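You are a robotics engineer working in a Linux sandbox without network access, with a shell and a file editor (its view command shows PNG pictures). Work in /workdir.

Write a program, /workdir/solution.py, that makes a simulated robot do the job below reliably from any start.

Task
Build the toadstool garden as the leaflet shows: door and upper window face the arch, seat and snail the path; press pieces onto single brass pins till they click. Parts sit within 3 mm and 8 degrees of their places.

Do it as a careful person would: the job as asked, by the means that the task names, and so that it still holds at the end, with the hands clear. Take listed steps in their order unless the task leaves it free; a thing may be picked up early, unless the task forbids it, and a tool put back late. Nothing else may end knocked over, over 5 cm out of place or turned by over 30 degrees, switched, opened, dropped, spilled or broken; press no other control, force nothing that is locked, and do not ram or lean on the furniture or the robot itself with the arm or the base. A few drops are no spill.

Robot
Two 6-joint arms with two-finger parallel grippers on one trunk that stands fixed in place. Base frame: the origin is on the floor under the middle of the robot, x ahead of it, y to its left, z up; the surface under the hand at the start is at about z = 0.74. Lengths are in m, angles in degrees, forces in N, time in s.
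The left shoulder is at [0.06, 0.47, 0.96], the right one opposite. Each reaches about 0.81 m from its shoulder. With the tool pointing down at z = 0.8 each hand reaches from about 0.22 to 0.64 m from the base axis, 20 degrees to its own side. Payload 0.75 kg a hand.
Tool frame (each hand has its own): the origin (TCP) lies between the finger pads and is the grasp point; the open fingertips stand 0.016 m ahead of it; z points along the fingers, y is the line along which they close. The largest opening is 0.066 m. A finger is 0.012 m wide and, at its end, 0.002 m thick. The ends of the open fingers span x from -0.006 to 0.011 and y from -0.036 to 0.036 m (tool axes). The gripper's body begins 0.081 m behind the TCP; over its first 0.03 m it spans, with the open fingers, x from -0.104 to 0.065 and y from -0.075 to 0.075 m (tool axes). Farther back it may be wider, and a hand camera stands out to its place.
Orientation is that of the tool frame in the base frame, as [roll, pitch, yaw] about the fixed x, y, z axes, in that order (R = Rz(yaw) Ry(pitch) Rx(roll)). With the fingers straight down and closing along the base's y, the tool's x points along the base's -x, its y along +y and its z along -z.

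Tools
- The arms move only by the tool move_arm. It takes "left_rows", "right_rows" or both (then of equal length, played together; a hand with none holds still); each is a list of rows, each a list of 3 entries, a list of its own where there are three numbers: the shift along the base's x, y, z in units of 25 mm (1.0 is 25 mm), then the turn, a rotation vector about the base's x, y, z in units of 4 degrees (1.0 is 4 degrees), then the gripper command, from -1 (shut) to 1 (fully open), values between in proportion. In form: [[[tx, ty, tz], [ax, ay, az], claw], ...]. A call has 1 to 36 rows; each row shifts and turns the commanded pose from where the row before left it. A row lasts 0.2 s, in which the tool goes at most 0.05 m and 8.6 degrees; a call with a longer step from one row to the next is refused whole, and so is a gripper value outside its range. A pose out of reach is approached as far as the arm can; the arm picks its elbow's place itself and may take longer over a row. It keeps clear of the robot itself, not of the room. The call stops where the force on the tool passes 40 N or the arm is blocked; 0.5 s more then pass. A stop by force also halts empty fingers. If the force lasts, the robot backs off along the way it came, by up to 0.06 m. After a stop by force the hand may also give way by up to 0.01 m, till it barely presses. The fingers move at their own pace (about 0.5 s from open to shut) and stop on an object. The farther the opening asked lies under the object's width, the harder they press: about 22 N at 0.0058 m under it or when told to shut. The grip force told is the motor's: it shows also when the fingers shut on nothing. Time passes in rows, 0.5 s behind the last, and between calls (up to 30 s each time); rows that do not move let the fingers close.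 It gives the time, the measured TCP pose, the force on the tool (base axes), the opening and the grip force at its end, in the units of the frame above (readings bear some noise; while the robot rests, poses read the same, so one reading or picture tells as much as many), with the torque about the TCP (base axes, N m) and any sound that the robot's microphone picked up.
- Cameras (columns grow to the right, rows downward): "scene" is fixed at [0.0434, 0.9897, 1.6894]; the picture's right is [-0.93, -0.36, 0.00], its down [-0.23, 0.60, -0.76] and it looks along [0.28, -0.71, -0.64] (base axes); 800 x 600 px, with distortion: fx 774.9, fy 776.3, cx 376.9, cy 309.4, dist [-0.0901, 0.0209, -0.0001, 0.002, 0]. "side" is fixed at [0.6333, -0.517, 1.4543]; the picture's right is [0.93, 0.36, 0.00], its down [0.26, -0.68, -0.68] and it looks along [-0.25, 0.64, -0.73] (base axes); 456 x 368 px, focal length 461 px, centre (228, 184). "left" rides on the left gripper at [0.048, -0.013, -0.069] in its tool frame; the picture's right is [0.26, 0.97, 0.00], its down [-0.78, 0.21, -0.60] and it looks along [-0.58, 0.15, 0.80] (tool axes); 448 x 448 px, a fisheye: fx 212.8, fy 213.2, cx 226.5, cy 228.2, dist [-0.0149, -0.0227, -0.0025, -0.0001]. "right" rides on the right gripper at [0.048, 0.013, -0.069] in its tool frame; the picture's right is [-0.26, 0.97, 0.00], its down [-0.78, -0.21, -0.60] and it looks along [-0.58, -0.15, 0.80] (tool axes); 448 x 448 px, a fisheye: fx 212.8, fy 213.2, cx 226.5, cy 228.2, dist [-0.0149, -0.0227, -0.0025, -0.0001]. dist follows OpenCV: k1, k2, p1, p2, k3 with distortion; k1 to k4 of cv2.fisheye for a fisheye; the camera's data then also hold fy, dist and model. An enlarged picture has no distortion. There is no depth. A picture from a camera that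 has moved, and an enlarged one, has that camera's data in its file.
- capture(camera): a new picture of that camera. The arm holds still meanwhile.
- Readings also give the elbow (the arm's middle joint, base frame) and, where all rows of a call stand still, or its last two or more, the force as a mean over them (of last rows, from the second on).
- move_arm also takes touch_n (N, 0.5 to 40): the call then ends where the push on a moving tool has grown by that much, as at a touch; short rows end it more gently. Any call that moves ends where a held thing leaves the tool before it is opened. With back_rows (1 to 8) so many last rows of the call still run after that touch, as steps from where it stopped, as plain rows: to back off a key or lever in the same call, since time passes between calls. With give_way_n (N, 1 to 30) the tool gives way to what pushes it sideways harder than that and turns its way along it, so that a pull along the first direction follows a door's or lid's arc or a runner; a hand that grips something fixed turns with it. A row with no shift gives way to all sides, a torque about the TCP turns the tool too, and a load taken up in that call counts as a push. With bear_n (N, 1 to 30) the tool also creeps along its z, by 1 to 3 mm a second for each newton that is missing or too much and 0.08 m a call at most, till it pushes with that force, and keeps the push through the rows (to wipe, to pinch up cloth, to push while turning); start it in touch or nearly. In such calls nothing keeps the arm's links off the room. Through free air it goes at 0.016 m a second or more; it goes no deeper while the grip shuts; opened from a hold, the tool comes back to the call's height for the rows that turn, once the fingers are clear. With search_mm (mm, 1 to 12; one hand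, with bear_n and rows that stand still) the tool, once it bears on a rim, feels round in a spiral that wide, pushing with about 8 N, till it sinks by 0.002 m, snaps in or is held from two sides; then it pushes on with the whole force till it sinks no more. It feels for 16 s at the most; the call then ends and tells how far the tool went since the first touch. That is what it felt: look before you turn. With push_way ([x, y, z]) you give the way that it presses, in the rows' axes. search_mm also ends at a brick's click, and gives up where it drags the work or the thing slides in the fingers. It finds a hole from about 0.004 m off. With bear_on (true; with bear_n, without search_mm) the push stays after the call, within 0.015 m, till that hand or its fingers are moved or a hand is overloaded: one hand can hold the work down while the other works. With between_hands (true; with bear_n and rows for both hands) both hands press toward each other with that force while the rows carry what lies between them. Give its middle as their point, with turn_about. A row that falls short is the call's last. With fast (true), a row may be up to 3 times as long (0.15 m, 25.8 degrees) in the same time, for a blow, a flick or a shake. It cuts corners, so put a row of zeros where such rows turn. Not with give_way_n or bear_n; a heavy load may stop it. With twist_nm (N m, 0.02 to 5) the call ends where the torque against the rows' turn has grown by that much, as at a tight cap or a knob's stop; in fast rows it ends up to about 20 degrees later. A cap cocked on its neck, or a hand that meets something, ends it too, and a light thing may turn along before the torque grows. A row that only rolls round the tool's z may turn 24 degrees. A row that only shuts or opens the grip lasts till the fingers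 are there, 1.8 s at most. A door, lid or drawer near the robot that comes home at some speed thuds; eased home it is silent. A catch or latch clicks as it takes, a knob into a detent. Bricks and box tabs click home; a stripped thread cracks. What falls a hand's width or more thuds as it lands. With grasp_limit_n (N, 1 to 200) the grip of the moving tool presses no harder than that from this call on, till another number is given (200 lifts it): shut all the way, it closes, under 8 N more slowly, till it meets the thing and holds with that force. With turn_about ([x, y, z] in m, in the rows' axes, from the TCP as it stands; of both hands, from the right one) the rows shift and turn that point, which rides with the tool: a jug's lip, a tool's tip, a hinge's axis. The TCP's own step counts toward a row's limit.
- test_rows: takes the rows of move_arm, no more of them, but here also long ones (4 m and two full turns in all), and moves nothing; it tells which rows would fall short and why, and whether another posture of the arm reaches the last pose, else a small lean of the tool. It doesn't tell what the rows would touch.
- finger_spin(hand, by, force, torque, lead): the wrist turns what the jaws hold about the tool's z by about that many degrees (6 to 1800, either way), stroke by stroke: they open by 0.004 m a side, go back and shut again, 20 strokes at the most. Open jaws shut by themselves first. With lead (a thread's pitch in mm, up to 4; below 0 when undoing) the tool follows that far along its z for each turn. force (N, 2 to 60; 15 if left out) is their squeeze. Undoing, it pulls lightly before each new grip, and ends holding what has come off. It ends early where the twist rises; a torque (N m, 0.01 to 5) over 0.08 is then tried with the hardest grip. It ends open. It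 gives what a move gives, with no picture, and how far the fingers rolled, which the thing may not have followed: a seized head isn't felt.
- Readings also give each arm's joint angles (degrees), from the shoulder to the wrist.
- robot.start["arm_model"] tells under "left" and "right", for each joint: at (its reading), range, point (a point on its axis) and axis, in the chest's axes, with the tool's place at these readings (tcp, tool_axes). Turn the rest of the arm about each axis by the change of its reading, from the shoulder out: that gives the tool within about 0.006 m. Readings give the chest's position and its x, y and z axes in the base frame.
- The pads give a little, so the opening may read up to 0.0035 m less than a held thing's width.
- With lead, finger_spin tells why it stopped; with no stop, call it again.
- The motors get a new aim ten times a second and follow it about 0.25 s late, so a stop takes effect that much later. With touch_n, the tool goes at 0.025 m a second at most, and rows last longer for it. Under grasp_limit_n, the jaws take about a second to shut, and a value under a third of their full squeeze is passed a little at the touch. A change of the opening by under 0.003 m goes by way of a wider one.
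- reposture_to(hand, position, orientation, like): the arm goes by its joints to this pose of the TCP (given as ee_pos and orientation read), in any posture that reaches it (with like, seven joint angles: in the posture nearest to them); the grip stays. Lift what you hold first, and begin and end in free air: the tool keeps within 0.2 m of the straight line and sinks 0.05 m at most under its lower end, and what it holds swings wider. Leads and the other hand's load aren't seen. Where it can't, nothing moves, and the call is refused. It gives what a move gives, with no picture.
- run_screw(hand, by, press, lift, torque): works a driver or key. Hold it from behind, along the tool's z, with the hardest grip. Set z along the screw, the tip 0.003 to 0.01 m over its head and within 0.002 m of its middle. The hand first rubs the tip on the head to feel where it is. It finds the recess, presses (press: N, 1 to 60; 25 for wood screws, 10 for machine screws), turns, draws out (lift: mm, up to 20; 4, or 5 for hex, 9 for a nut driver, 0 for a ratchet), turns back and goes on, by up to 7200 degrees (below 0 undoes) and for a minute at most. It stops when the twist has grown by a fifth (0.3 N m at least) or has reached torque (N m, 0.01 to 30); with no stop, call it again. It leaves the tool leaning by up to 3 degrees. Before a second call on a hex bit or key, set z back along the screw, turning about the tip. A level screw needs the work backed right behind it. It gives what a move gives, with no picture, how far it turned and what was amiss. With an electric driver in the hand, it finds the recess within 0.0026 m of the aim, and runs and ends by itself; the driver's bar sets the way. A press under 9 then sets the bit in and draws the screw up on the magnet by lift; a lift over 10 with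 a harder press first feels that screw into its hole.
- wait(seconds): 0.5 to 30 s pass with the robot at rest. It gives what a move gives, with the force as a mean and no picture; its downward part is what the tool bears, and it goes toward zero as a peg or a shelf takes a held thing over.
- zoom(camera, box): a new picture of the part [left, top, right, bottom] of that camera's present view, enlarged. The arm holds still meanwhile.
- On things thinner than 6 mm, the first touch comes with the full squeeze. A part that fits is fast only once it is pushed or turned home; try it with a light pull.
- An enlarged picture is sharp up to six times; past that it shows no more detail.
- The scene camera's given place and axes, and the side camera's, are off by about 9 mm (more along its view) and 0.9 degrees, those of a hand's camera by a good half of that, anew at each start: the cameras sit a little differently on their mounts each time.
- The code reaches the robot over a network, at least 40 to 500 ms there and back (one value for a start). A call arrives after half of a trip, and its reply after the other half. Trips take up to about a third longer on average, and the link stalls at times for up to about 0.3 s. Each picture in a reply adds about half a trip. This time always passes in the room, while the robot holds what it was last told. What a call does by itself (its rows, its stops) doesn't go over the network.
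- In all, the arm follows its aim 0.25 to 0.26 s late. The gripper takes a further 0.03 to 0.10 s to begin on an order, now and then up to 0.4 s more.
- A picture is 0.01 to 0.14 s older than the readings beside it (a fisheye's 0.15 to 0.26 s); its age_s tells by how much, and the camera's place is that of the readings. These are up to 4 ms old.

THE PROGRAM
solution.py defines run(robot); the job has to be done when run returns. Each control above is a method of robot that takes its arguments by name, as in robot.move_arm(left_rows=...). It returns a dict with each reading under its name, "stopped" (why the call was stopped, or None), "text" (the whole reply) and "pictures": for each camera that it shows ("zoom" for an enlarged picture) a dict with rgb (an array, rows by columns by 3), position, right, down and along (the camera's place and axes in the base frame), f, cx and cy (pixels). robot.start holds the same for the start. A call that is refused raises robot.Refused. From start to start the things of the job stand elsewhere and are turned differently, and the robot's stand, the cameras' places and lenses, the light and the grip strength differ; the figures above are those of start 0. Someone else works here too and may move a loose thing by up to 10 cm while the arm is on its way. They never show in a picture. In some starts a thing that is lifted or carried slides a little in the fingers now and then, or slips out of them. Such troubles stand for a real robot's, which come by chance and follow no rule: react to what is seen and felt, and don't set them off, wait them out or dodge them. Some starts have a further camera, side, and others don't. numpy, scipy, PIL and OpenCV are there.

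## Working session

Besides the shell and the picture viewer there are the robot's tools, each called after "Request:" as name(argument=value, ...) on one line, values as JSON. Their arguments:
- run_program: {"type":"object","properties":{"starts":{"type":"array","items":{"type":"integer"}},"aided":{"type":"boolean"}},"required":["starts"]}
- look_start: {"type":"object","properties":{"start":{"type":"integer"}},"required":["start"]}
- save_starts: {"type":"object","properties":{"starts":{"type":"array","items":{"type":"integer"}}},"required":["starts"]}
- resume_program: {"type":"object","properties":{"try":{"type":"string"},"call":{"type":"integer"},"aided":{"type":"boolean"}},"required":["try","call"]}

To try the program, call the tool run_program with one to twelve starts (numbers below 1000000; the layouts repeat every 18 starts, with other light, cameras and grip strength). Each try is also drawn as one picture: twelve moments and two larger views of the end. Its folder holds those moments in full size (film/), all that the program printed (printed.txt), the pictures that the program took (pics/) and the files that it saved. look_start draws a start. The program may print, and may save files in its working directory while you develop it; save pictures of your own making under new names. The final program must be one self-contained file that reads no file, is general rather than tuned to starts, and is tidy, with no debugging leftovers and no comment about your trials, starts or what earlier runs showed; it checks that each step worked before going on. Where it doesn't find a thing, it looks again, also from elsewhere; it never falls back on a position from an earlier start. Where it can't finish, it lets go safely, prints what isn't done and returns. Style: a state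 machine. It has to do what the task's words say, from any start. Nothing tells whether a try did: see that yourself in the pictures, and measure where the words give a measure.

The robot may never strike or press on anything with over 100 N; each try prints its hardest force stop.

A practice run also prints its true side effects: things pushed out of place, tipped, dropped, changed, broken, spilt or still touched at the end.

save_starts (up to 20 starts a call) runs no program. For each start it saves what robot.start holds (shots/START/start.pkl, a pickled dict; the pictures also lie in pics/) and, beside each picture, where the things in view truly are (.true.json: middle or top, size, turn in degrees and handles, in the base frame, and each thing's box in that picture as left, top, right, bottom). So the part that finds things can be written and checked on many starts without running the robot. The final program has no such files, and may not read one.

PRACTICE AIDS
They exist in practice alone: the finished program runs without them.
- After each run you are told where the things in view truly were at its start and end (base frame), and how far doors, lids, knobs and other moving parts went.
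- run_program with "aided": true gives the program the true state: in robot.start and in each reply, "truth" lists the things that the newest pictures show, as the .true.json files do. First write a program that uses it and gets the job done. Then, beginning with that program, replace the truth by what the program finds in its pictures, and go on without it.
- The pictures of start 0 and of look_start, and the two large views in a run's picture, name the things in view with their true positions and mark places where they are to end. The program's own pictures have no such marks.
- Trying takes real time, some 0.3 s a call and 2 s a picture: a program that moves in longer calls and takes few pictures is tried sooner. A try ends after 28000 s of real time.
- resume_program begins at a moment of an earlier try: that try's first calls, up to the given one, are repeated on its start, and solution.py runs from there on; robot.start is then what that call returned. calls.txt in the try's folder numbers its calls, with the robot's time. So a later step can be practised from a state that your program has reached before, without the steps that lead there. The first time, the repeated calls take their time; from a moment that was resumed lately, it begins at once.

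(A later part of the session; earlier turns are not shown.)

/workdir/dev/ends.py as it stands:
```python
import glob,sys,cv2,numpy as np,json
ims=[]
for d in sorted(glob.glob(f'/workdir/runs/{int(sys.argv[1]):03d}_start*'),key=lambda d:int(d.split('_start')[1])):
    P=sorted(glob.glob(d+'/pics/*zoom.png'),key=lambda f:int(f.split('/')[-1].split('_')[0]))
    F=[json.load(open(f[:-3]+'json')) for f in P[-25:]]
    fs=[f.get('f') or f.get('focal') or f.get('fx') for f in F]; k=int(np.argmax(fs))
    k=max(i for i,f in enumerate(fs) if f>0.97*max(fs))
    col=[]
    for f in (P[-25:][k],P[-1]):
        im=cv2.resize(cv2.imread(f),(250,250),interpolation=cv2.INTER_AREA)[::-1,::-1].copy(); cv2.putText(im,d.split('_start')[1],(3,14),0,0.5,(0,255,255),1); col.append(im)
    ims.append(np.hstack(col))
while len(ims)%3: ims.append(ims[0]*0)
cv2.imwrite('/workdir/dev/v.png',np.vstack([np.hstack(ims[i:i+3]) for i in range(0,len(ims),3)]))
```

View /workdir/dev/v.png

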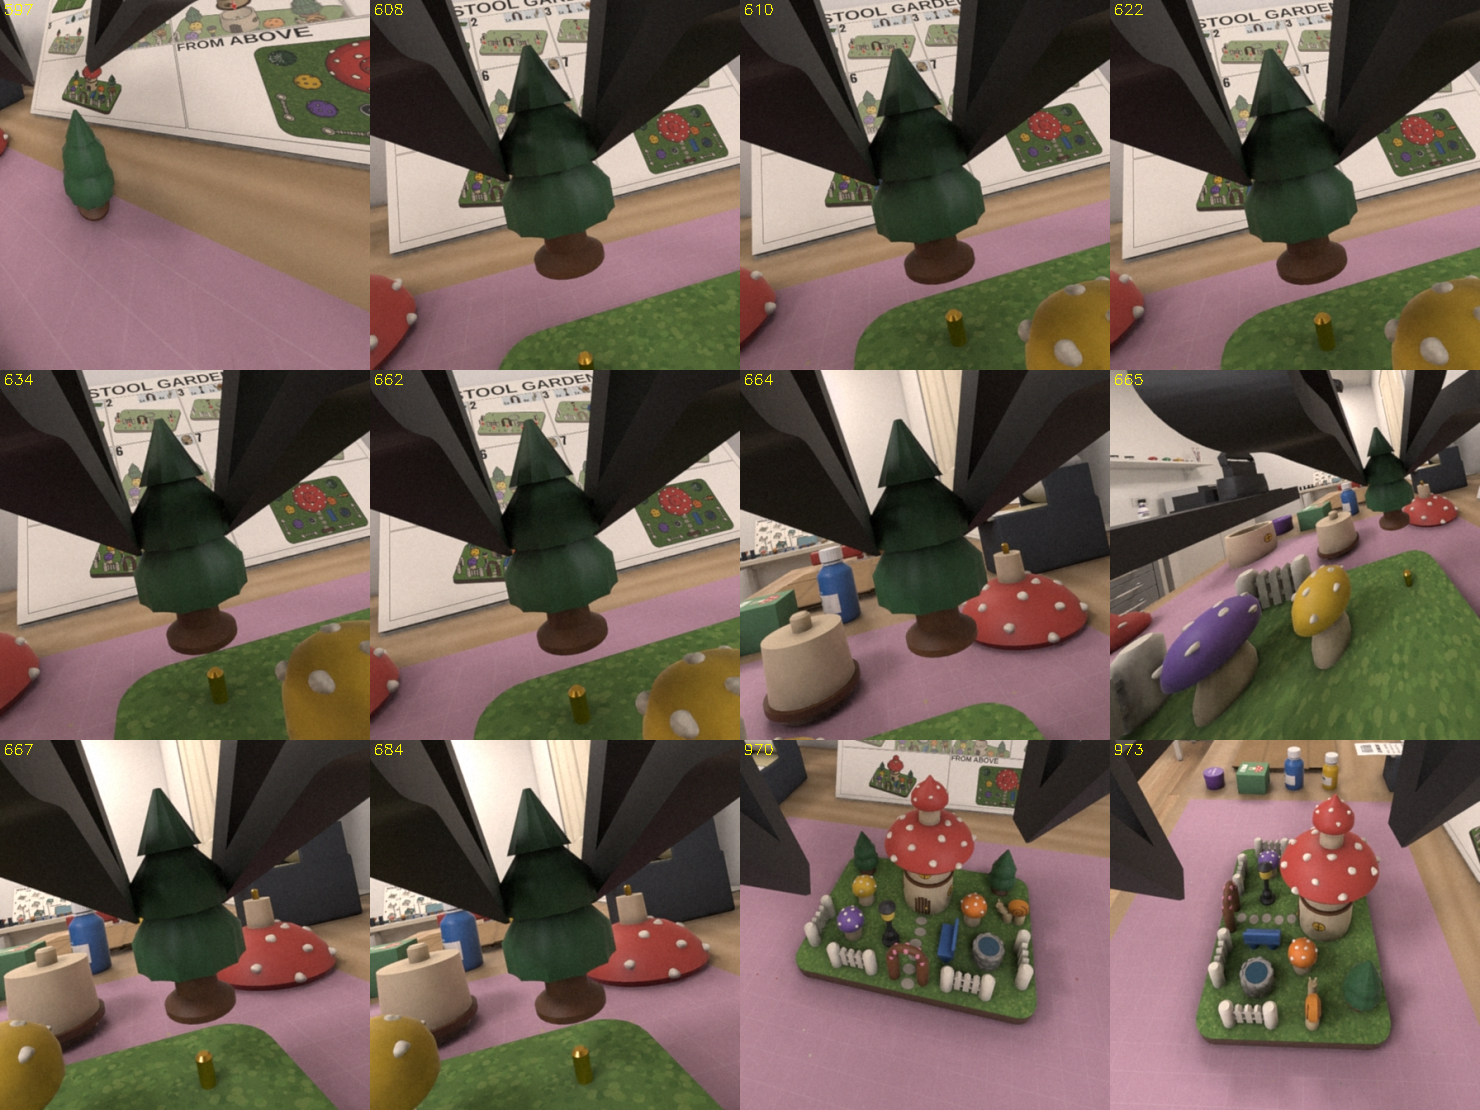

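Request:
run_program(starts=[215,216,217,218,219,220,221,222,223])

```text
start 215: the program ran to its end; ended at 1067 s after 845 calls; force stops 0; side effects: none; picture: runs/054_start215/film.png
truly, at the start (base frame, m): garden base middle [0.482, 0.112, 0.753], turned -90.0 degrees; picket fence middle [0.391, -0.103, 0.755], turned -113.0 degrees; picket fence middle [0.616, -0.095, 0.755], turned -97.0 degrees; picket fence middle [0.626, 0.116, 0.755], turned -68.0 degrees; picket fence middle [0.562, -0.123, 0.755], turned 97.0 degrees; rose arch middle [0.506, -0.078, 0.768], turned -65.0 degrees; blue garden seat middle [0.348, 0.0, 0.755], turned -141.0 degrees; orange snail middle [0.671, -0.144, 0.756], turned -138.0 degrees; battery tea light middle [0.331, 0.066, 0.757], turned -99.0 degrees; lower cottage storey middle [0.43, 0.329, 0.763], turned -69.0 degrees; upper cottage storey middle [0.319, 0.264, 0.767], turned 168.0 degrees; red cottage roof middle [0.59, 0.333, 0.771], turned -90.0 degrees; stone well middle [0.455, -0.063, 0.75], turned 134.0 degrees; tiny yellow toadstool middle [0.309, -0.06, 0.758], turned -6.0 degrees; tiny purple toadstool middle [0.344, 0.13, 0.758], turned -17.0 degrees; tiny orange toadstool middle [0.274, 0.11, 0.758], turned 15.0 degrees
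truly, at the end (base frame, m): garden base middle [0.482, 0.112, 0.753], turned -90.0 degrees; picket fence middle [0.446, 0.006, 0.773], turned -180.0 degrees; picket fence middle [0.445, 0.218, 0.773], turned 1.0 degrees; picket fence middle [0.41, 0.167, 0.773], turned -91.0 degrees; picket fence middle [0.41, 0.057, 0.773], turned 90.0 degrees; rose arch middle [0.411, 0.112, 0.786], turned -90.0 degrees; blue garden seat middle [0.448, 0.079, 0.773], turned 179.0 degrees; orange snail middle [0.499, 0.016, 0.774], turned -90.0 degrees; battery tea light middle [0.513, 0.112, 0.775], turned -40.0 degrees; lower cottage storey middle [0.514, 0.113, 0.781], turned -89.0 degrees; upper cottage storey middle [0.513, 0.112, 0.824], turned -90.0 degrees; red cottage roof middle [0.514, 0.112, 0.872], turned -119.0 degrees; stone well middle [0.448, 0.039, 0.768], turned 177.0 degrees; tiny yellow toadstool middle [0.492, 0.184, 0.776], turned 29.0 degrees; tiny purple toadstool middle [0.446, 0.182, 0.776], turned -65.0 degrees; tiny orange toadstool middle [0.49, 0.057, 0.776], turned 148.0 degrees
the garden is built

start 216: the program ran to its end; ended at 1036 s after 768 calls; force stops 0; side effects: none; picture: runs/054_start216/film.png
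truly, at the start (base frame, m): garden base middle [0.483, 0.11, 0.753], turned -89.0 degrees; picket fence middle [0.615, 0.215, 0.755], turned -56.0 degrees; picket fence middle [0.584, -0.132, 0.755], turned 158.0 degrees; picket fence middle [0.453, -0.077, 0.755], turned 178.0 degrees; picket fence middle [0.448, -0.121, 0.755], turned -8.0 degrees; rose arch middle [0.514, -0.063, 0.768], turned -60.0 degrees; blue garden seat middle [0.572, -0.052, 0.755], turned 84.0 degrees; orange snail middle [0.338, 0.153, 0.756], turned 91.0 degrees; battery tea light middle [0.309, 0.095, 0.757], turned -41.0 degrees; lower cottage storey middle [0.397, 0.291, 0.763], turned 96.0 degrees; upper cottage storey middle [0.486, 0.342, 0.767], turned -116.0 degrees; red cottage roof middle [0.608, 0.333, 0.771], turned 93.0 degrees; stone well middle [0.646, -0.138, 0.75], turned -21.0 degrees; tiny yellow toadstool middle [0.359, 0.001, 0.758], turned -83.0 degrees; tiny purple toadstool middle [0.3, -0.093, 0.758], turned -153.0 degrees; tiny orange toadstool middle [0.309, 0.033, 0.758], turned 163.0 degrees
truly, at the end (base frame, m): garden base middle [0.483, 0.11, 0.753], turned -89.0 degrees; picket fence middle [0.412, 0.055, 0.773], turned -89.0 degrees; picket fence middle [0.447, 0.216, 0.773], turned 0.0 degrees; picket fence middle [0.448, 0.004, 0.773], turned -179.0 degrees; picket fence middle [0.412, 0.165, 0.773], turned 90.0 degrees; rose arch middle [0.413, 0.11, 0.786], turned -89.0 degrees; blue garden seat middle [0.45, 0.078, 0.773], turned -179.0 degrees; orange snail middle [0.501, 0.014, 0.774], turned -89.0 degrees; battery tea light middle [0.515, 0.111, 0.775], turned -27.0 degrees; lower cottage storey middle [0.515, 0.111, 0.781], turned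 -90.0 degrees; upper cottage storey middle [0.516, 0.111, 0.824], turned -89.0 degrees; red cottage roof middle [0.516, 0.112, 0.872], turned 64.0 degrees; stone well middle [0.45, 0.037, 0.768], turned 34.0 degrees; tiny yellow toadstool middle [0.493, 0.183, 0.776], turned -58.0 degrees; tiny purple toadstool middle [0.447, 0.18, 0.776], turned 158.0 degrees; tiny orange toadstool middle [0.492, 0.056, 0.776], turned -150.0 degrees
the garden is built

start 217: the program ran to its end; ended at 1093 s after 820 calls; force stops 0; side effects: none; picture: runs/054_start217/film.png
truly, at the start (base frame, m): garden base middle [0.482, 0.062, 0.753], turned -90.0 degrees; picket fence middle [0.612, -0.186, 0.755], turned 32.0 degrees; picket fence middle [0.368, -0.159, 0.755], turned 65.0 degrees; picket fence middle [0.321, 0.099, 0.755], turned 147.0 degrees; picket fence middle [0.491, -0.184, 0.755], turned -113.0 degrees; rose arch middle [0.522, -0.113, 0.768], turned -78.0 degrees; blue garden seat middle [0.636, -0.059, 0.755], turned 136.0 degrees; orange snail middle [0.626, -0.006, 0.756], turned 87.0 degrees; battery tea light middle [0.282, 0.33, 0.757], turned 86.0 degrees; lower cottage storey middle [0.351, 0.264, 0.763], turned 9.0 degrees; upper cottage storey middle [0.468, 0.259, 0.767], turned -89.0 degrees; red cottage roof middle [0.595, 0.271, 0.771], turned -101.0 degrees; stone well middle [0.294, -0.187, 0.75], turned 145.0 degrees; tiny yellow toadstool middle [0.423, -0.139, 0.758], turned -74.0 degrees; tiny purple toadstool middle [0.337, -0.013, 0.758], turned 152.0 degrees; tiny orange toadstool middle [0.36, -0.084, 0.758], turned -124.0 degrees
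truly, at the end (base frame, m): garden base middle [0.482, 0.062, 0.753], turned -90.0 degrees; picket fence middle [0.41, 0.007, 0.773], turned 90.0 degrees; picket fence middle [0.446, -0.044, 0.773], turned 1.0 degrees; picket fence middle [0.446, 0.168, 0.773], turned 180.0 degrees; picket fence middle [0.411, 0.117, 0.773], turned -91.0 degrees; rose arch middle [0.41, 0.062, 0.786], turned -90.0 degrees; blue garden seat middle [0.448, 0.029, 0.773], turned 179.0 degrees; orange snail middle [0.499, -0.034, 0.774], turned -90.0 degrees; battery tea light middle [0.514, 0.062, 0.775], turned -66.0 degrees; lower cottage storey middle [0.515, 0.063, 0.781], turned -90.0 degrees; upper cottage storey middle [0.516, 0.062, 0.824], turned -90.0 degrees; red cottage roof middle [0.515, 0.062, 0.872], turned -102.0 degrees; stone well middle [0.448, -0.011, 0.768], turned 150.0 degrees; tiny yellow toadstool middle [0.492, 0.134, 0.776], turned -147.0 degrees; tiny purple toadstool middle [0.446, 0.132, 0.776], turned 115.0 degrees; tiny orange toadstool middle [0.49, 0.007, 0.776], turned -94.0 degrees
the garden is built

start 218: the program ran to its end; ended at 1398 s after 953 calls; force stops 0; side effects: none; picture: runs/054_start218/film.png
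truly, at the start (base frame, m): garden base middle [0.487, 0.069, 0.753], turned -87.0 degrees; picket fence middle [0.611, -0.115, 0.755], turned 32.0 degrees; picket fence middle [0.692, -0.188, 0.755], turned -119.0 degrees; picket fence middle [0.418, -0.118, 0.755], turned 102.0 degrees; picket fence middle [0.509, -0.144, 0.755], turned 151.0 degrees; rose arch middle [0.62, -0.005, 0.768], turned -72.0 degrees; blue garden seat middle [0.602, -0.176, 0.755], turned -98.0 degrees; orange snail middle [0.27, 0.028, 0.756], turned -107.0 degrees; battery tea light middle [0.321, -0.079, 0.757], turned 168.0 degrees; lower cottage storey middle [0.404, 0.257, 0.763], turned -78.0 degrees; upper cottage storey middle [0.485, 0.292, 0.767], turned -110.0 degrees; red cottage roof middle [0.582, 0.262, 0.771], turned -90.0 degrees; stone well middle [0.429, -0.211, 0.75], turned -57.0 degrees; tiny yellow toadstool middle [0.344, 0.134, 0.758], turned 47.0 degrees; tiny purple toadstool middle [0.494, -0.196, 0.758], turned -137.0 degrees; tiny orange toadstool middle [0.347, -0.005, 0.758], turned 41.0 degrees
truly, at the end (base frame, m): garden base middle [0.486, 0.069, 0.753], turned -87.0 degrees; picket fence middle [0.413, 0.12, 0.773], turned 93.0 degrees; picket fence middle [0.446, 0.173, 0.773], turned 2.0 degrees; picket fence middle [0.418, 0.011, 0.773], turned 93.0 degrees; picket fence middle [0.456, -0.039, 0.773], turned -177.0 degrees; rose arch middle [0.415, 0.066, 0.786], turned 93.0 degrees; blue garden seat middle [0.455, 0.035, 0.773], turned -178.0 degrees; orange snail middle [0.508, -0.027, 0.774], turned -88.0 degrees; battery tea light middle [0.518, 0.07, 0.775], turned -175.0 degrees; lower cottage storey middle [0.519, 0.071, 0.781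], turned -87.0 degrees; upper cottage storey middle [0.518, 0.071, 0.824], turned -87.0 degrees; red cottage roof middle [0.518, 0.071, 0.872], turned -116.0 degrees; stone well middle [0.456, -0.005, 0.768], turned -39.0 degrees; tiny yellow toadstool middle [0.493, 0.141, 0.776], turned 72.0 degrees; tiny purple toadstool middle [0.447, 0.137, 0.776], turned 176.0 degrees; tiny orange toadstool middle [0.497, 0.014, 0.776], turned 46.0 degrees
trouble: the lower storey is not where it was
trouble: the arm was stopped: stopped in row 7 (left hand): the held thing left the tool; the commanded pose is now the measured one
the garden is built

start 219: the program ran to its end; ended at 1090 s after 809 calls; force stops 0; side effects: none; picture: runs/054_start219/film.png
truly, at the start (base frame, m): garden base middle [0.458, 0.012, 0.753], turned -86.0 degrees; picket fence middle [0.587, -0.269, 0.755], turned 100.0 degrees; picket fence middle [0.602, 0.121, 0.755], turned 141.0 degrees; picket fence middle [0.313, -0.248, 0.755], turned -156.0 degrees; picket fence middle [0.318, -0.087, 0.755], turned -3.0 degrees; rose arch middle [0.601, -0.041, 0.768], turned -72.0 degrees; blue garden seat middle [0.331, -0.145, 0.755], turned 89.0 degrees; orange snail middle [0.629, -0.127, 0.756], turned -64.0 degrees; battery tea light middle [0.326, 0.19, 0.757], turned -97.0 degrees; lower cottage storey middle [0.402, 0.21, 0.763], turned -63.0 degrees; upper cottage storey middle [0.487, 0.228, 0.767], turned -114.0 degrees; red cottage roof middle [0.593, 0.248, 0.771], turned -87.0 degrees; stone well middle [0.624, -0.188, 0.75], turned -104.0 degrees; tiny yellow toadstool middle [0.388, -0.204, 0.758], turned 133.0 degrees; tiny purple toadstool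 middle [0.315, -0.199, 0.758], turned 122.0 degrees; tiny orange toadstool middle [0.458, -0.198, 0.758], turned -121.0 degrees
truly, at the end (base frame, m): garden base middle [0.458, 0.012, 0.753], turned -86.0 degrees; picket fence middle [0.415, 0.115, 0.773], turned -176.0 degrees; picket fence middle [0.383, 0.062, 0.773], turned 94.0 degrees; picket fence middle [0.429, -0.096, 0.773], turned -176.0 degrees; picket fence middle [0.39, -0.048, 0.773], turned 93.0 degrees; rose arch middle [0.387, 0.007, 0.786], turned -86.0 degrees; blue garden seat middle [0.427, -0.023, 0.773], turned -176.0 degrees; orange snail middle [0.481, -0.083, 0.774], turned -87.0 degrees; battery tea light middle [0.49, 0.013, 0.775], turned 10.0 degrees; lower cottage storey middle [0.489, 0.015, 0.781], turned -86.0 degrees; upper cottage storey middle [0.489, 0.014, 0.824], turned -85.0 degrees; red cottage roof middle [0.489, 0.013, 0.872], turned -83.0 degrees; stone well middle [0.428, -0.063, 0.768], turned -54.0 degrees; tiny yellow toadstool middle [0.463, 0.084, 0.776], turned 177.0 degrees; tiny purple toadstool middle [0.417, 0.079, 0.776], turned 108.0 degrees; tiny orange toadstool middle [0.469, -0.043, 0.776], turned -37.0 degrees
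the garden is built

start 220: the program ran to its end; ended at 1165 s after 855 calls; force stops 0; side effects: none; picture: runs/054_start220/film.png
truly, at the start (base frame, m): garden base middle [0.476, 0.07, 0.753], turned 89.0 degrees; picket fence middle [0.632, -0.169, 0.755], turned 120.0 degrees; picket fence middle [0.547, -0.189, 0.755], turned -136.0 degrees; picket fence middle [0.631, 0.144, 0.755], turned 12.0 degrees; picket fence middle [0.371, -0.105, 0.755], turned -93.0 degrees; rose arch middle [0.503, -0.121, 0.768], turned -113.0 degrees; blue garden seat middle [0.405, -0.182, 0.755], turned 36.0 degrees; orange snail middle [0.657, -0.077, 0.756], turned 75.0 degrees; battery tea light middle [0.272, 0.097, 0.757], turned -102.0 degrees; lower cottage storey middle [0.406, 0.245, 0.763], turned -80.0 degrees; upper cottage storey middle [0.498, 0.301, 0.767], turned -131.0 degrees; red cottage roof middle [0.618, 0.28, 0.771], turned -73.0 degrees; stone well middle [0.434, -0.133, 0.75], turned -102.0 degrees; tiny yellow toadstool middle [0.352, 0.058, 0.758], turned -104.0 degrees; tiny purple toadstool middle [0.297, -0.146, 0.758], turned -131.0 degrees; tiny orange toadstool middle [0.3, 0.191, 0.758], turned -56.0 degrees
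truly, at the end (base frame, m): garden base middle [0.476, 0.069, 0.753], turned 89.0 degrees; picket fence middle [0.546, 0.014, 0.773], turned 88.0 degrees; picket fence middle [0.51, -0.037, 0.773], turned 179.0 degrees; picket fence middle [0.548, 0.123, 0.773], turned -91.0 degrees; picket fence middle [0.513, 0.175, 0.773], turned 0.0 degrees; rose arch middle [0.547, 0.069, 0.786], turned -92.0 degrees; blue garden seat middle [0.509, 0.102, 0.773], turned -1.0 degrees; orange snail middle [0.459, 0.166, 0.774], turned 89.0 degrees; battery tea light middle [0.444, 0.069, 0.775], turned 50.0 degrees; lower cottage storey middle [0.443, 0.069, 0.781], turned 89.0 degrees; upper cottage storey middle [0.443, 0.069, 0.824], turned 89.0 degrees; red cottage roof middle [0.443, 0.069, 0.872], turned -91.0 degrees; stone well middle [0.511, 0.142, 0.768], turned -93.0 degrees; tiny yellow toadstool middle [0.465, -0.002, 0.776], turned -120.0 degrees; tiny purple toadstool middle [0.511, -0.001, 0.776], turned 180.0 degrees; tiny orange toadstool middle [0.469, 0.125, 0.776], turned 10.0 degrees
the garden is built

start 221: the program ran to its end; ended at 1093 s after 762 calls; force stops 0; side effects: none; picture: runs/054_start221/film.png
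truly, at the start (base frame, m): garden base middle [0.487, -0.077, 0.753], turned -178.0 degrees; picket fence middle [0.709, -0.314, 0.755], turned -129.0 degrees; picket fence middle [0.656, -0.23, 0.755], turned 94.0 degrees; picket fence middle [0.426, -0.268, 0.755], turned 76.0 degrees; picket fence middle [0.479, -0.242, 0.755], turned -115.0 degrees; rose arch middle [0.597, -0.28, 0.768], turned -84.0 degrees; blue garden seat middle [0.49, -0.341, 0.755], turned -51.0 degrees; orange snail middle [0.574, -0.217, 0.756], turned -92.0 degrees; battery tea light middle [0.318, 0.142, 0.757], turned -91.0 degrees; lower cottage storey middle [0.394, 0.066, 0.763], turned -76.0 degrees; upper cottage storey middle [0.425, 0.158, 0.767], turned -101.0 degrees; red cottage roof middle [0.618, 0.077, 0.771], turned -92.0 degrees; stone well middle [0.283, -0.262, 0.75], turned -46.0 degrees; tiny yellow toadstool middle [0.288, -0.315, 0.758], turned 20.0 degrees; tiny purple toadstool middle [0.337, -0.356, 0.758], turned -176.0 degrees; tiny orange toadstool middle [0.575, -0.337, 0.758], turned 130.0 degrees
truly, at the end (base frame, m): garden base middle [0.486, -0.078, 0.753], turned -178.0 degrees; picket fence middle [0.538, -0.004, 0.773], turned -178.0 degrees; picket fence middle [0.591, -0.038, 0.773], turned 92.0 degrees; picket fence middle [0.379, -0.046, 0.773], turned 92.0 degrees; picket fence middle [0.428, -0.009, 0.773], turned -178.0 degrees; rose arch middle [0.483, -0.007, 0.786], turned -178.0 degrees; blue garden seat middle [0.452, -0.046, 0.773], turned 92.0 degrees; orange snail middle [0.391, -0.098, 0.774], turned -178.0 degrees; battery tea light middle [0.488, -0.109, 0.775], turned -77.0 degrees; lower cottage storey middle [0.488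, -0.111, 0.781], turned -177.0 degrees; upper cottage storey middle [0.487, -0.11, 0.824], turned -178.0 degrees; red cottage roof middle [0.488, -0.11, 0.872], turned -91.0 degrees; stone well middle [0.412, -0.046, 0.768], turned 149.0 degrees; tiny yellow toadstool middle [0.559, -0.085, 0.776], turned -94.0 degrees; tiny purple toadstool middle [0.555, -0.039, 0.776], turned -83.0 degrees; tiny orange toadstool middle [0.432, -0.088, 0.776], turned 161.0 degrees
trouble: the seat is not where it was
the garden is built

start 222: the program ran to its end; ended at 1141 s after 860 calls; force stops 0; side effects: none; picture: runs/054_start222/film.png
truly, at the start (base frame, m): garden base middle [0.482, 0.062, 0.753], turned -90.0 degrees; picket fence middle [0.336, -0.148, 0.755], turned -14.0 degrees; picket fence middle [0.403, -0.162, 0.755], turned 48.0 degrees; picket fence middle [0.64, 0.05, 0.755], turned -79.0 degrees; picket fence middle [0.355, 0.013, 0.755], turned 127.0 degrees; rose arch middle [0.487, -0.122, 0.768], turned -84.0 degrees; blue garden seat middle [0.498, -0.191, 0.755], turned 101.0 degrees; orange snail middle [0.366, 0.075, 0.756], turned -85.0 degrees; battery tea light middle [0.416, 0.321, 0.757], turned -167.0 degrees; lower cottage storey middle [0.383, 0.245, 0.763], turned -58.0 degrees; upper cottage storey middle [0.512, 0.319, 0.767], turned -101.0 degrees; red cottage roof middle [0.622, 0.26, 0.771], turned -178.0 degrees; stone well middle [0.372, -0.097, 0.75], turned -59.0 degrees; tiny yellow toadstool middle [0.611, -0.159, 0.758], turned 107.0 degrees; tiny purple toadstool middle [0.661, -0.195, 0.758], turned -87.0 degrees; tiny orange toadstool middle [0.64, -0.044, 0.758], turned -56.0 degrees
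truly, at the end (base frame, m): garden base middle [0.482, 0.062, 0.753], turned -90.0 degrees; picket fence middle [0.447, -0.044, 0.773], turned 0.0 degrees; picket fence middle [0.411, 0.007, 0.773], turned 91.0 degrees; picket fence middle [0.411, 0.117, 0.773], turned -90.0 degrees; picket fence middle [0.446, 0.168, 0.773], turned -180.0 degrees; rose arch middle [0.411, 0.062, 0.786], turned -90.0 degrees; blue garden seat middle [0.45, 0.029, 0.773], turned -180.0 degrees; orange snail middle [0.499, -0.034, 0.774], turned -89.0 degrees; battery tea light middle [0.515, 0.062, 0.775], turned 71.0 degrees; lower cottage storey middle [0.514, 0.063, 0.781], turned -89.0 degrees; upper cottage storey middle [0.514, 0.063, 0.824], turned -89.0 degrees; red cottage roof middle [0.514, 0.063, 0.872], turned 170.0 degrees; stone well middle [0.449, -0.011, 0.768], turned -30.0 degrees; tiny yellow toadstool middle [0.492, 0.134, 0.776], turned 151.0 degrees; tiny purple toadstool middle [0.446, 0.132, 0.776], turned -99.0 degrees; tiny orange toadstool middle [0.491, 0.007, 0.776], turned -29.0 degrees
trouble: the well is not where it was
the garden is built

start 223: the program ran to its end; ended at 1250 s after 787 calls; force stops 0; side effects: none; picture: runs/054_start223/film.png
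truly, at the start (base frame, m): garden base middle [0.482, 0.012, 0.753], turned -90.0 degrees; picket fence middle [0.605, -0.177, 0.755], turned -84.0 degrees; picket fence middle [0.467, -0.247, 0.755], turned 20.0 degrees; picket fence middle [0.605, -0.087, 0.755], turned 75.0 degrees; picket fence middle [0.306, -0.216, 0.755], turned 129.0 degrees; rose arch middle [0.53, -0.147, 0.768], turned -81.0 degrees; blue garden seat middle [0.549, -0.281, 0.755], turned -93.0 degrees; orange snail middle [0.426, -0.14, 0.756], turned -137.0 degrees; battery tea light middle [0.49, 0.208, 0.757], turned 59.0 degrees; lower cottage storey middle [0.344, 0.015, 0.763], turned 16.0 degrees; upper cottage storey middle [0.365, 0.211, 0.767], turned 139.0 degrees; red cottage roof middle [0.603, 0.258, 0.771], turned 4.0 degrees; stone well middle [0.391, -0.205, 0.75], turned -54.0 degrees; tiny yellow toadstool middle [0.344, -0.08, 0.758], turned -178.0 degrees; tiny purple toadstool middle [0.544, -0.223, 0.758], turned -116.0 degrees; tiny orange toadstool middle [0.607, 0.026, 0.758], turned 13.0 degrees
truly, at the end (base frame, m): garden base middle [0.482, 0.012, 0.753], turned -90.0 degrees; picket fence middle [0.445, 0.118, 0.773], turned 0.0 degrees; picket fence middle [0.41, -0.043, 0.773], turned 90.0 degrees; picket fence middle [0.41, 0.067, 0.773], turned 90.0 degrees; picket fence middle [0.446, -0.094, 0.773], turned 0.0 degrees; rose arch middle [0.411, 0.012, 0.786], turned -91.0 degrees; blue garden seat middle [0.448, -0.021, 0.773], turned -180.0 degrees; orange snail middle [0.499, -0.084, 0.774], turned -92.0 degrees; battery tea light middle [0.513, 0.012, 0.775], turned 73.0 degrees; lower cottage storey middle [0.513, 0.013, 0.781], turned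 -89.0 degrees; upper cottage storey middle [0.512, 0.013, 0.824], turned -90.0 degrees; red cottage roof middle [0.512, 0.012, 0.872], turned -42.0 degrees; stone well middle [0.448, -0.061, 0.768], turned -8.0 degrees; tiny yellow toadstool middle [0.492, 0.084, 0.776], turned -145.0 degrees; tiny purple toadstool middle [0.446, 0.082, 0.776], turned -13.0 degrees; tiny orange toadstool middle [0.49, -0.043, 0.776], turned 101.0 degrees
the garden is built
```

```bash
cd /workdir && md5sum solution.py backup/final_f.py && sed -n 1,32p solution.py && grep -n "#" solution.py | grep -v "# ----" | cut -c1-170 | sed 's/  */ /g' | head -50; grep -n "open(\|print(\|pickle\|import " solution.py
```

```text
8952703dcc6ffa94fe55ae26aab6b837  solution.py
8952703dcc6ffa94fe55ae26aab6b837  backup/final_f.py
"""Builds the toadstool garden of the leaflet with two soft arms and their hand cameras.

The grass on the base serves as a ruler: it calibrates the arms and tells where a
camera is while a piece goes onto its pins. Pieces are found by fitting their
shapes to the pictures. Lengths are in metres and angles in radians, but the
shapes of the kit are given in millimetres.
"""
import copy
import functools
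import itertools
import math
import re
from dataclasses import dataclass, replace

import cv2
import numpy as np
from numpy.linalg import norm
from scipy.optimize import least_squares
from scipy.spatial import ConvexHull, KDTree
from scipy.spatial.transform import Rotation

MM = 0.001
DEG = math.pi / 180
cv2.setNumThreads(1)


class Trouble(Exception):
    """A step did not work out."""


# ---------------------------------------------------------------- geometry

157:# The base's frame lies in the middle of the lawn, with y from the arch to the ring.
172:# Each colour in shade and in full light, as seen by a camera that shows the grass as GRASS.
201: width: float # at the pads
203: skew: float = 0 # how far off these headings the hand may come
204: rest: float = 0 # how much of that is left once the pads have turned the piece by shutting
333:REVERSIBLE = (SNAIL, SEAT) # these fit their pins the wrong way round too
365:PEDESTAL = 12 # with this added, a change of exposure scales a pixel's values alike
485: points: np.ndarray # in the shape's frame
558: support: float = 0.0 # share of the outline that lies on fitting edges
559: length: int = 0 # number of outline points in view
709:EASY_REACH, LONGEST_REACH = 0.588, 0.6 # from the shoulder to the wrist
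710:JOINT_PLAY = np.array([0.26, 0.7, 0.46, 0.13, 0.13, 0.2]) * DEG # friction lets a command lead its joint by this
711:JOINT_STIFFNESS = np.array([60, 255, 230, 40, 40, 10]) # N m per radian
713:LONGEST_URGE = 55 * MM # a fine move that asks for more has lost track of the hand
715:PAD = np.array([4.2, 0, 10]) * MM # the middle of the pads in the tool's frame
718:# A finger's sections: (z, inner y, outer y, least x, greatest x) in the tool's frame, shut.
1063:CORNER = np.array([0.1, -0.66]) # the maps of the table begin here
1228: within_reach: bool = False # known to be so even when the garden has grown
1283: ((-24, 24), (-75, 75), (-72, -100)), # rail
1284: ((20, 65), (-32, 32), (-69, -100)), # hand camera
1285: ((-110, -20), (-24, 24), (-92, -135)), # housing on the other side
1391:FALLEN_TILTS = (*range(30, 60, 4), 70, 90, 110, *range(118, 150, 4)) # from a fallen piece's own axis
1393:PICK_MARGIN, DROP_MARGIN = 4.5 * MM, 2.5 * MM # between the open fingers and the piece
1429: before: Stance # as the fingers come down
1430: after: Stance # once they have shut
1432: exact: bool = True # the piece's turn in the fingers is known well enough to find two pins
1470: own: np.ndarray = None # the place on the base, if the move ends there
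1585:# Calibration views: towards the shoulder, across, distance; then turn, slant, dip and roll in degrees.
1592:# Where to aim beside a pin, try after try.
1595:EMPTY = 1.5 * MM # fingers that are nearer than this hold nothing
1597:PERCH_HEIGHT = 20 * MM # over the lawn, of a piece that has fallen onto others
1614: self.built = {} # slot: the piece's pose on the base
1615: self.arm = self.arms[0] # the arm that is out; the other is parked
1616: self.move = None # the move under way
1617: self.held = None # the piece's pose in the tool's frame
1618: self.planned = None # the tool's pose in which the move is meant to end
1620: self.fruitless = 0 # surveys since a piece was last picked up
1621: self.stale = True # things may have changed since the last survey
1753: if self.lacking(slot.kind) and self.strays(slot): # it is only hidden by what has fallen onto it
1913: if arm.opening + MM - grasp.width > 2 * MM: # caught askew: each new squeeze turns it further
8:import copy
9:import functools
10:import itertools
11:import math
12:import re
13:from dataclasses import dataclass, replace
15:import cv2
16:import numpy as np
17:from numpy.linalg import norm
18:from scipy.optimize import least_squares
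19:from scipy.spatial import ConvexHull, KDTree
20:from scipy.spatial.transform import Rotation
2120:        print("trouble:", trouble)
2166:        print("no spot was found for the", kind.name)
2184:        print("not in place: " + ", ".join(missing) if missing else "the garden is built")
```

```bash
cd /workdir && md5sum solution.py backup/final_f.py && python dev/ends.py 054 && ls -d tries/054* runs/054* 2>/dev/null; ls
```

```text
8952703dcc6ffa94fe55ae26aab6b837  solution.py
8952703dcc6ffa94fe55ae26aab6b837  backup/final_f.py
runs/054_start215
runs/054_start216
runs/054_start217
runs/054_start218
runs/054_start219
runs/054_start220
runs/054_start221
runs/054_start222
runs/054_start223
__pycache__
backup
dev
pics
runs
shots
solution.py
src
start0
```

View /workdir/dev/v.png

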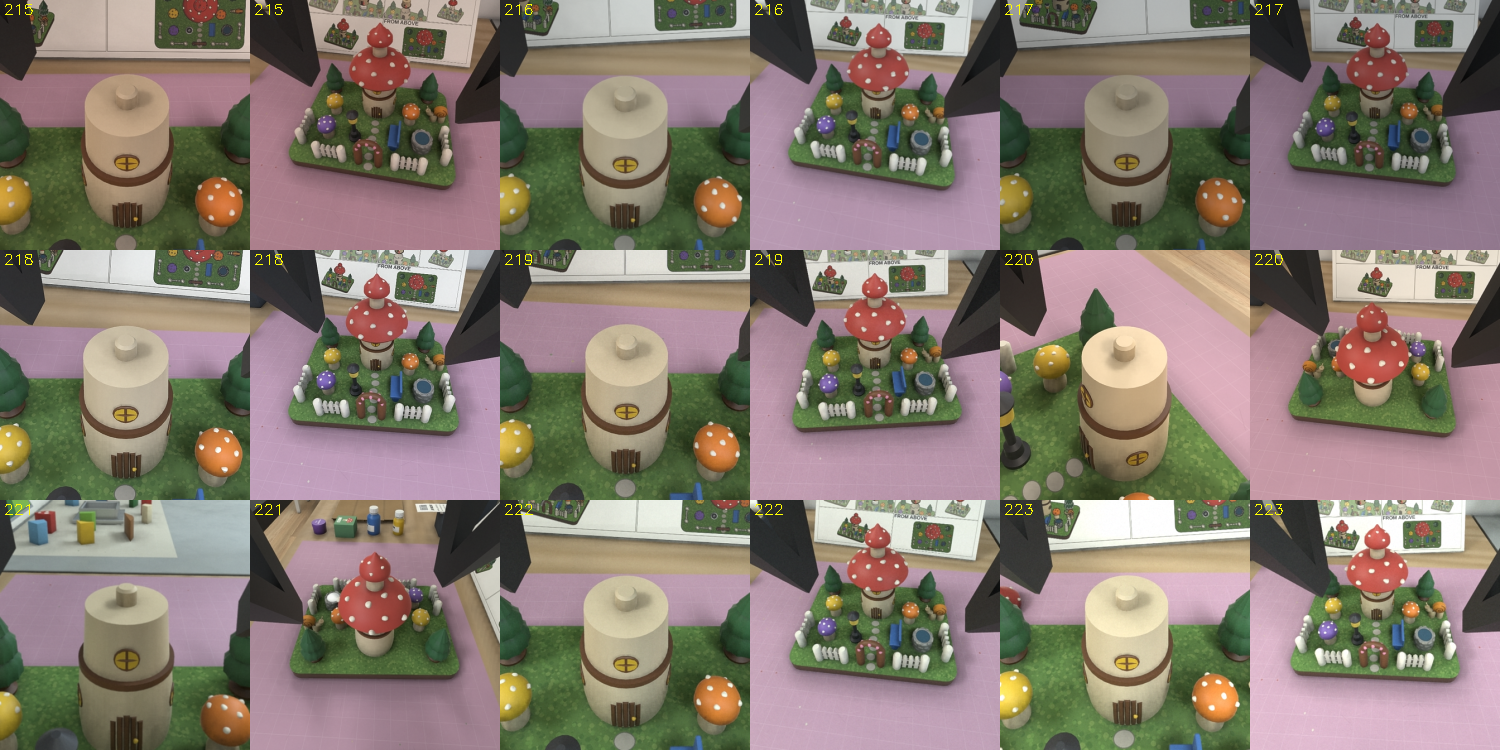

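```bash
cd /workdir && cat runs/054_start218/printed.txt | head -60; echo ----; for d in runs/052_* runs/053_* runs/054_*; do echo "== $d"; grep -iE "slip|lost|left the|drop|not in place|miss|again|not where" $d/printed.txt | head -12; done
```

```text
trouble: the lower storey is not where it was
trouble: the arm was stopped: stopped in row 7 (left hand): the held thing left the tool; the commanded pose is now the measured one
the garden is built
----
== runs/052_start197
== runs/052_start198
trouble: the seat is not where it was
== runs/052_start199
trouble: the lower storey is not where it was
== runs/052_start200
== runs/052_start201
trouble: the lower storey is not where it was
trouble: the arm was stopped: stopped in row 8 (left hand): the held thing left the tool; the commanded pose is now the measured one
== runs/052_start202
== runs/052_start203
== runs/052_start204
trouble: the lower storey is not where it was
== runs/052_start206
trouble: the arm was stopped: stopped in row 8 (right hand): the held thing left the tool; the commanded pose is now the measured one
== runs/053_start205
== runs/053_start207
trouble: the lower storey is not where it was
== runs/053_start208
== runs/053_start209
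trouble: the small cap is not where it was
== runs/053_start210
== runs/053_start211
== runs/053_start212
== runs/053_start213
== runs/053_start214
== runs/054_start215
== runs/054_start216
== runs/054_start217
== runs/054_start218
trouble: the lower storey is not where it was
trouble: the arm was stopped: stopped in row 7 (left hand): the held thing left the tool; the commanded pose is now the measured one
== runs/054_start219
== runs/054_start220
== runs/054_start221
trouble: the seat is not where it was
== runs/054_start222
trouble: the well is not where it was
== runs/054_start223
```

```bash
cd /workdir && ls runs/054_start218; grep -n -iE "left the|leaves|slip|thud|row 7" runs/054_start218/calls.txt | head -20; python -m py_compile solution.py && echo compiled; grep -nE "open\(|pickle|truth|imwrite|np\.load|np\.save" solution.py | head
```

```text
calls.txt
film
film.png
pics
printed.txt
solution.py
compiled
```

```bash
cd /workdir && wc -l runs/054_start218/calls.txt && head -5 runs/054_start218/calls.txt | cut -c1-250; grep -n -iE "stop|held" runs/054_start218/calls.txt | cut -c1-200 | head; ls runs/054_start218/pics | wc -l; ls runs/054_start218/pics | grep png | tr '\n' ' ' | cut -c1-3000; echo; cat runs/053_start212/printed.txt
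```

```text
953 runs/054_start218/calls.txt
1 1.8 s reposture_to
2 3.3 s reposture_to
3 7.2 s move_arm
4 7.5 s zoom
5 9.9 s move_arm
384
000_left.png 000_right.png 000_scene.png 000_side.png 005_zoom.png 007_zoom.png 010_zoom.png 012_zoom.png 015_zoom.png 017_zoom.png 020_zoom.png 023_zoom.png 026_zoom.png 029_zoom.png 031_zoom.png 034_zoom.png 038_zoom.png 041_zoom.png 044_zoom.png 046_zoom.png 049_zoom.png 052_zoom.png 055_zoom.png 058_zoom.png 060_zoom.png 063_zoom.png 066_zoom.png 068_zoom.png 071_zoom.png 073_zoom.png 075_zoom.png 078_zoom.png 080_zoom.png 082_zoom.png 085_zoom.png 087_zoom.png 091_zoom.png 093_zoom.png 095_zoom.png 098_zoom.png 1006_zoom.png 1009_zoom.png 100_zoom.png 1011_zoom.png 102_zoom.png 105_zoom.png 107_zoom.png 109_zoom.png 112_zoom.png 117_zoom.png 128_zoom.png 130_zoom.png 146_zoom.png 152_zoom.png 155_zoom.png 165_zoom.png 167_zoom.png 182_zoom.png 188_zoom.png 191_zoom.png 202_zoom.png 204_zoom.png 218_zoom.png 224_zoom.png 227_zoom.png 239_zoom.png 252_zoom.png 262_zoom.png 265_zoom.png 278_zoom.png 284_zoom.png 287_zoom.png 301_zoom.png 311_zoom.png 323_zoom.png 325_zoom.png 335_zoom.png 341_zoom.png 344_zoom.png 353_zoom.png 355_zoom.png 367_zoom.png 372_zoom.png 377_zoom.png 386_zoom.png 399_zoom.png 408_zoom.png 410_zoom.png 423_zoom.png 429_zoom.png 432_zoom.png 447_zoom.png 449_zoom.png 461_zoom.png 465_zoom.png 476_zoom.png 479_zoom.png 496_zoom.png 510_zoom.png 515_zoom.png 525_zoom.png 527_zoom.png 541_zoom.png 546_zoom.png 556_zoom.png 569_zoom.png 579_zoom.png 581_zoom.png 598_zoom.png 601_zoom.png 611_zoom.png 613_zoom.png 633_zoom.png 636_zoom.png 645_zoom.png 647_zoom.png 659_zoom.png 662_zoom.png 665_zoom.png 679_zoom.png 681_zoom.png 698_zoom.png 701_zoom.png 714_zoom.png 726_zoom.png 740_zoom.png 742_zoom.png 759_zoom.png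 763_zoom.png 766_zoom.png 768_zoom.png 771_zoom.png 773_zoom.png 775_zoom.png 777_zoom.png 779_zoom.png 781_zoom.png 783_zoom.png 785_zoom.png 789_zoom.png 791_zoom.png 793_zoom.png 795_zoom.png 797_zoom.png 799_zoom.png 801_zoom.png 804_zoom.png 806_zoom.png 808_zoom.png 812_zoom.png 820_zoom.png 822_zoom.png 834_zoom.png 838_zoom.png 840_zoom.png 843_zoom.png 855_zoom.png 857_zoom.png 859_zoom.png 861_zoom.png 863_zoom.png 865_zoom.png 867_zoom.png 869_zoom.png 871_zoom.png 873_zoom.png 876_zoom.png 878_zoom.png 880_zoom.png 883_zoom.png 885_zoom.png 887_zoom.png 889_zoom.png 891_zoom.png 893_zoom.png 895_zoom.png 899_zoom.png 909_zoom.png 911_zoom.png 929_zoom.png 937_zoom.png 940_zoom.png 943_zoom.png 952_zoom.png 954_zoom.png 973_zoom.png 976_zoom.png 979_zoom.png 988_zoom.png 989_zoom.png 992_zoom.png 993_zoom.png 

trouble: the tree does not go into its place
the garden is built
```

View /workdir/runs/054_start218/film.png

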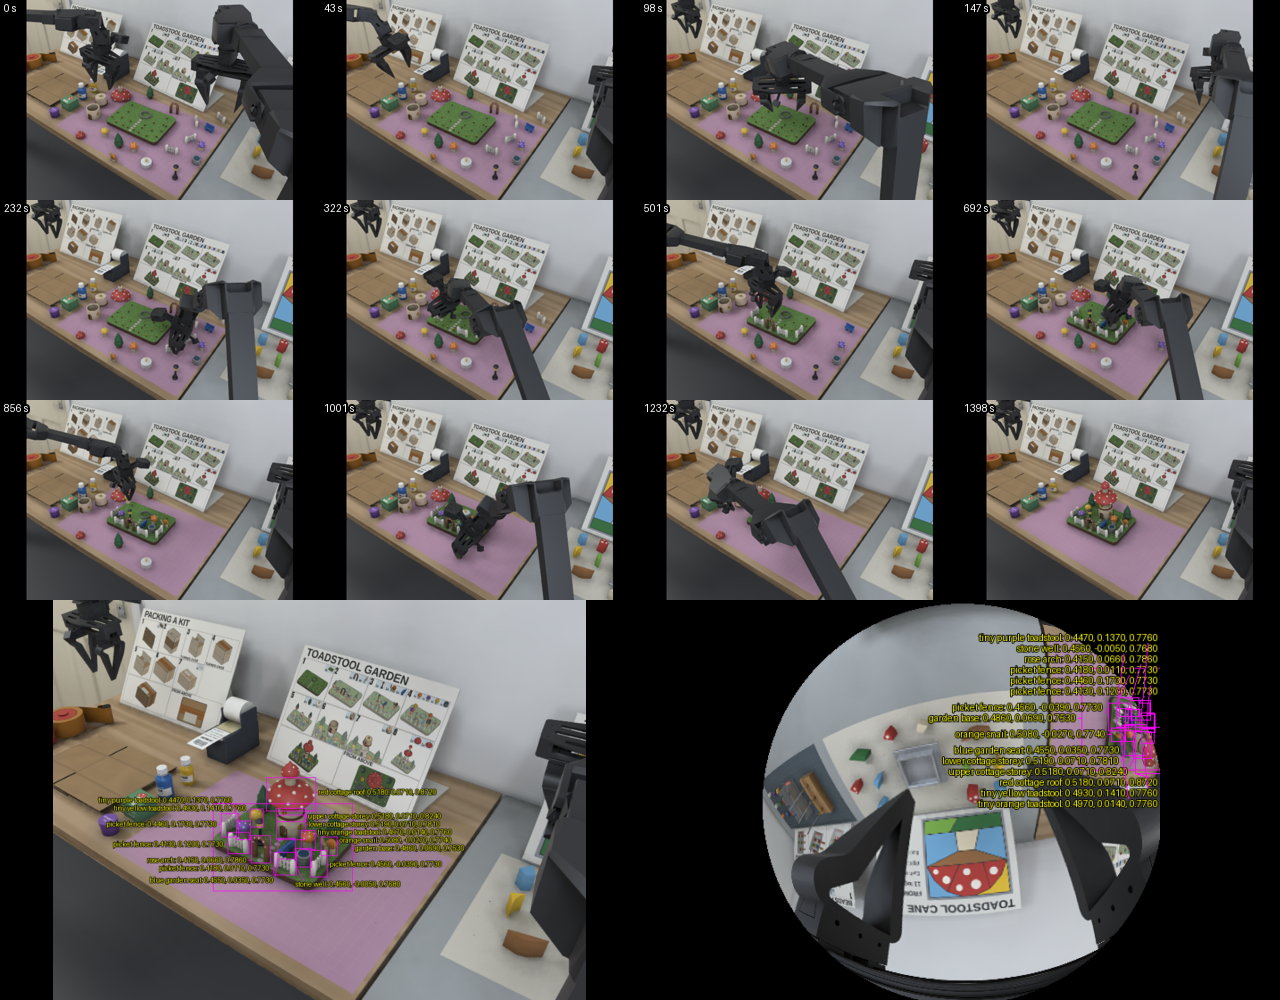

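```bash
cd /workdir && python - <<'E'
import cv2,numpy as np,os
d='runs/054_start218/pics/'
ns=[812,820,822,834,838,840,843,855,857,859,865,871,876,883,889,895,899,909,911,929,937,940,943,952]
ims=[]
for n in ns:
    im=cv2.imread(d+f'{n}_zoom.png'); im=cv2.resize(im,(250,250)); cv2.putText(im,str(n),(3,16),0,.55,(0,255,255),1); ims.append(im)
cv2.imwrite('dev/v218.png',np.vstack([np.hstack(ims[i:i+6]) for i in range(0,24,6)]))
E
```

```text
(no output)
```

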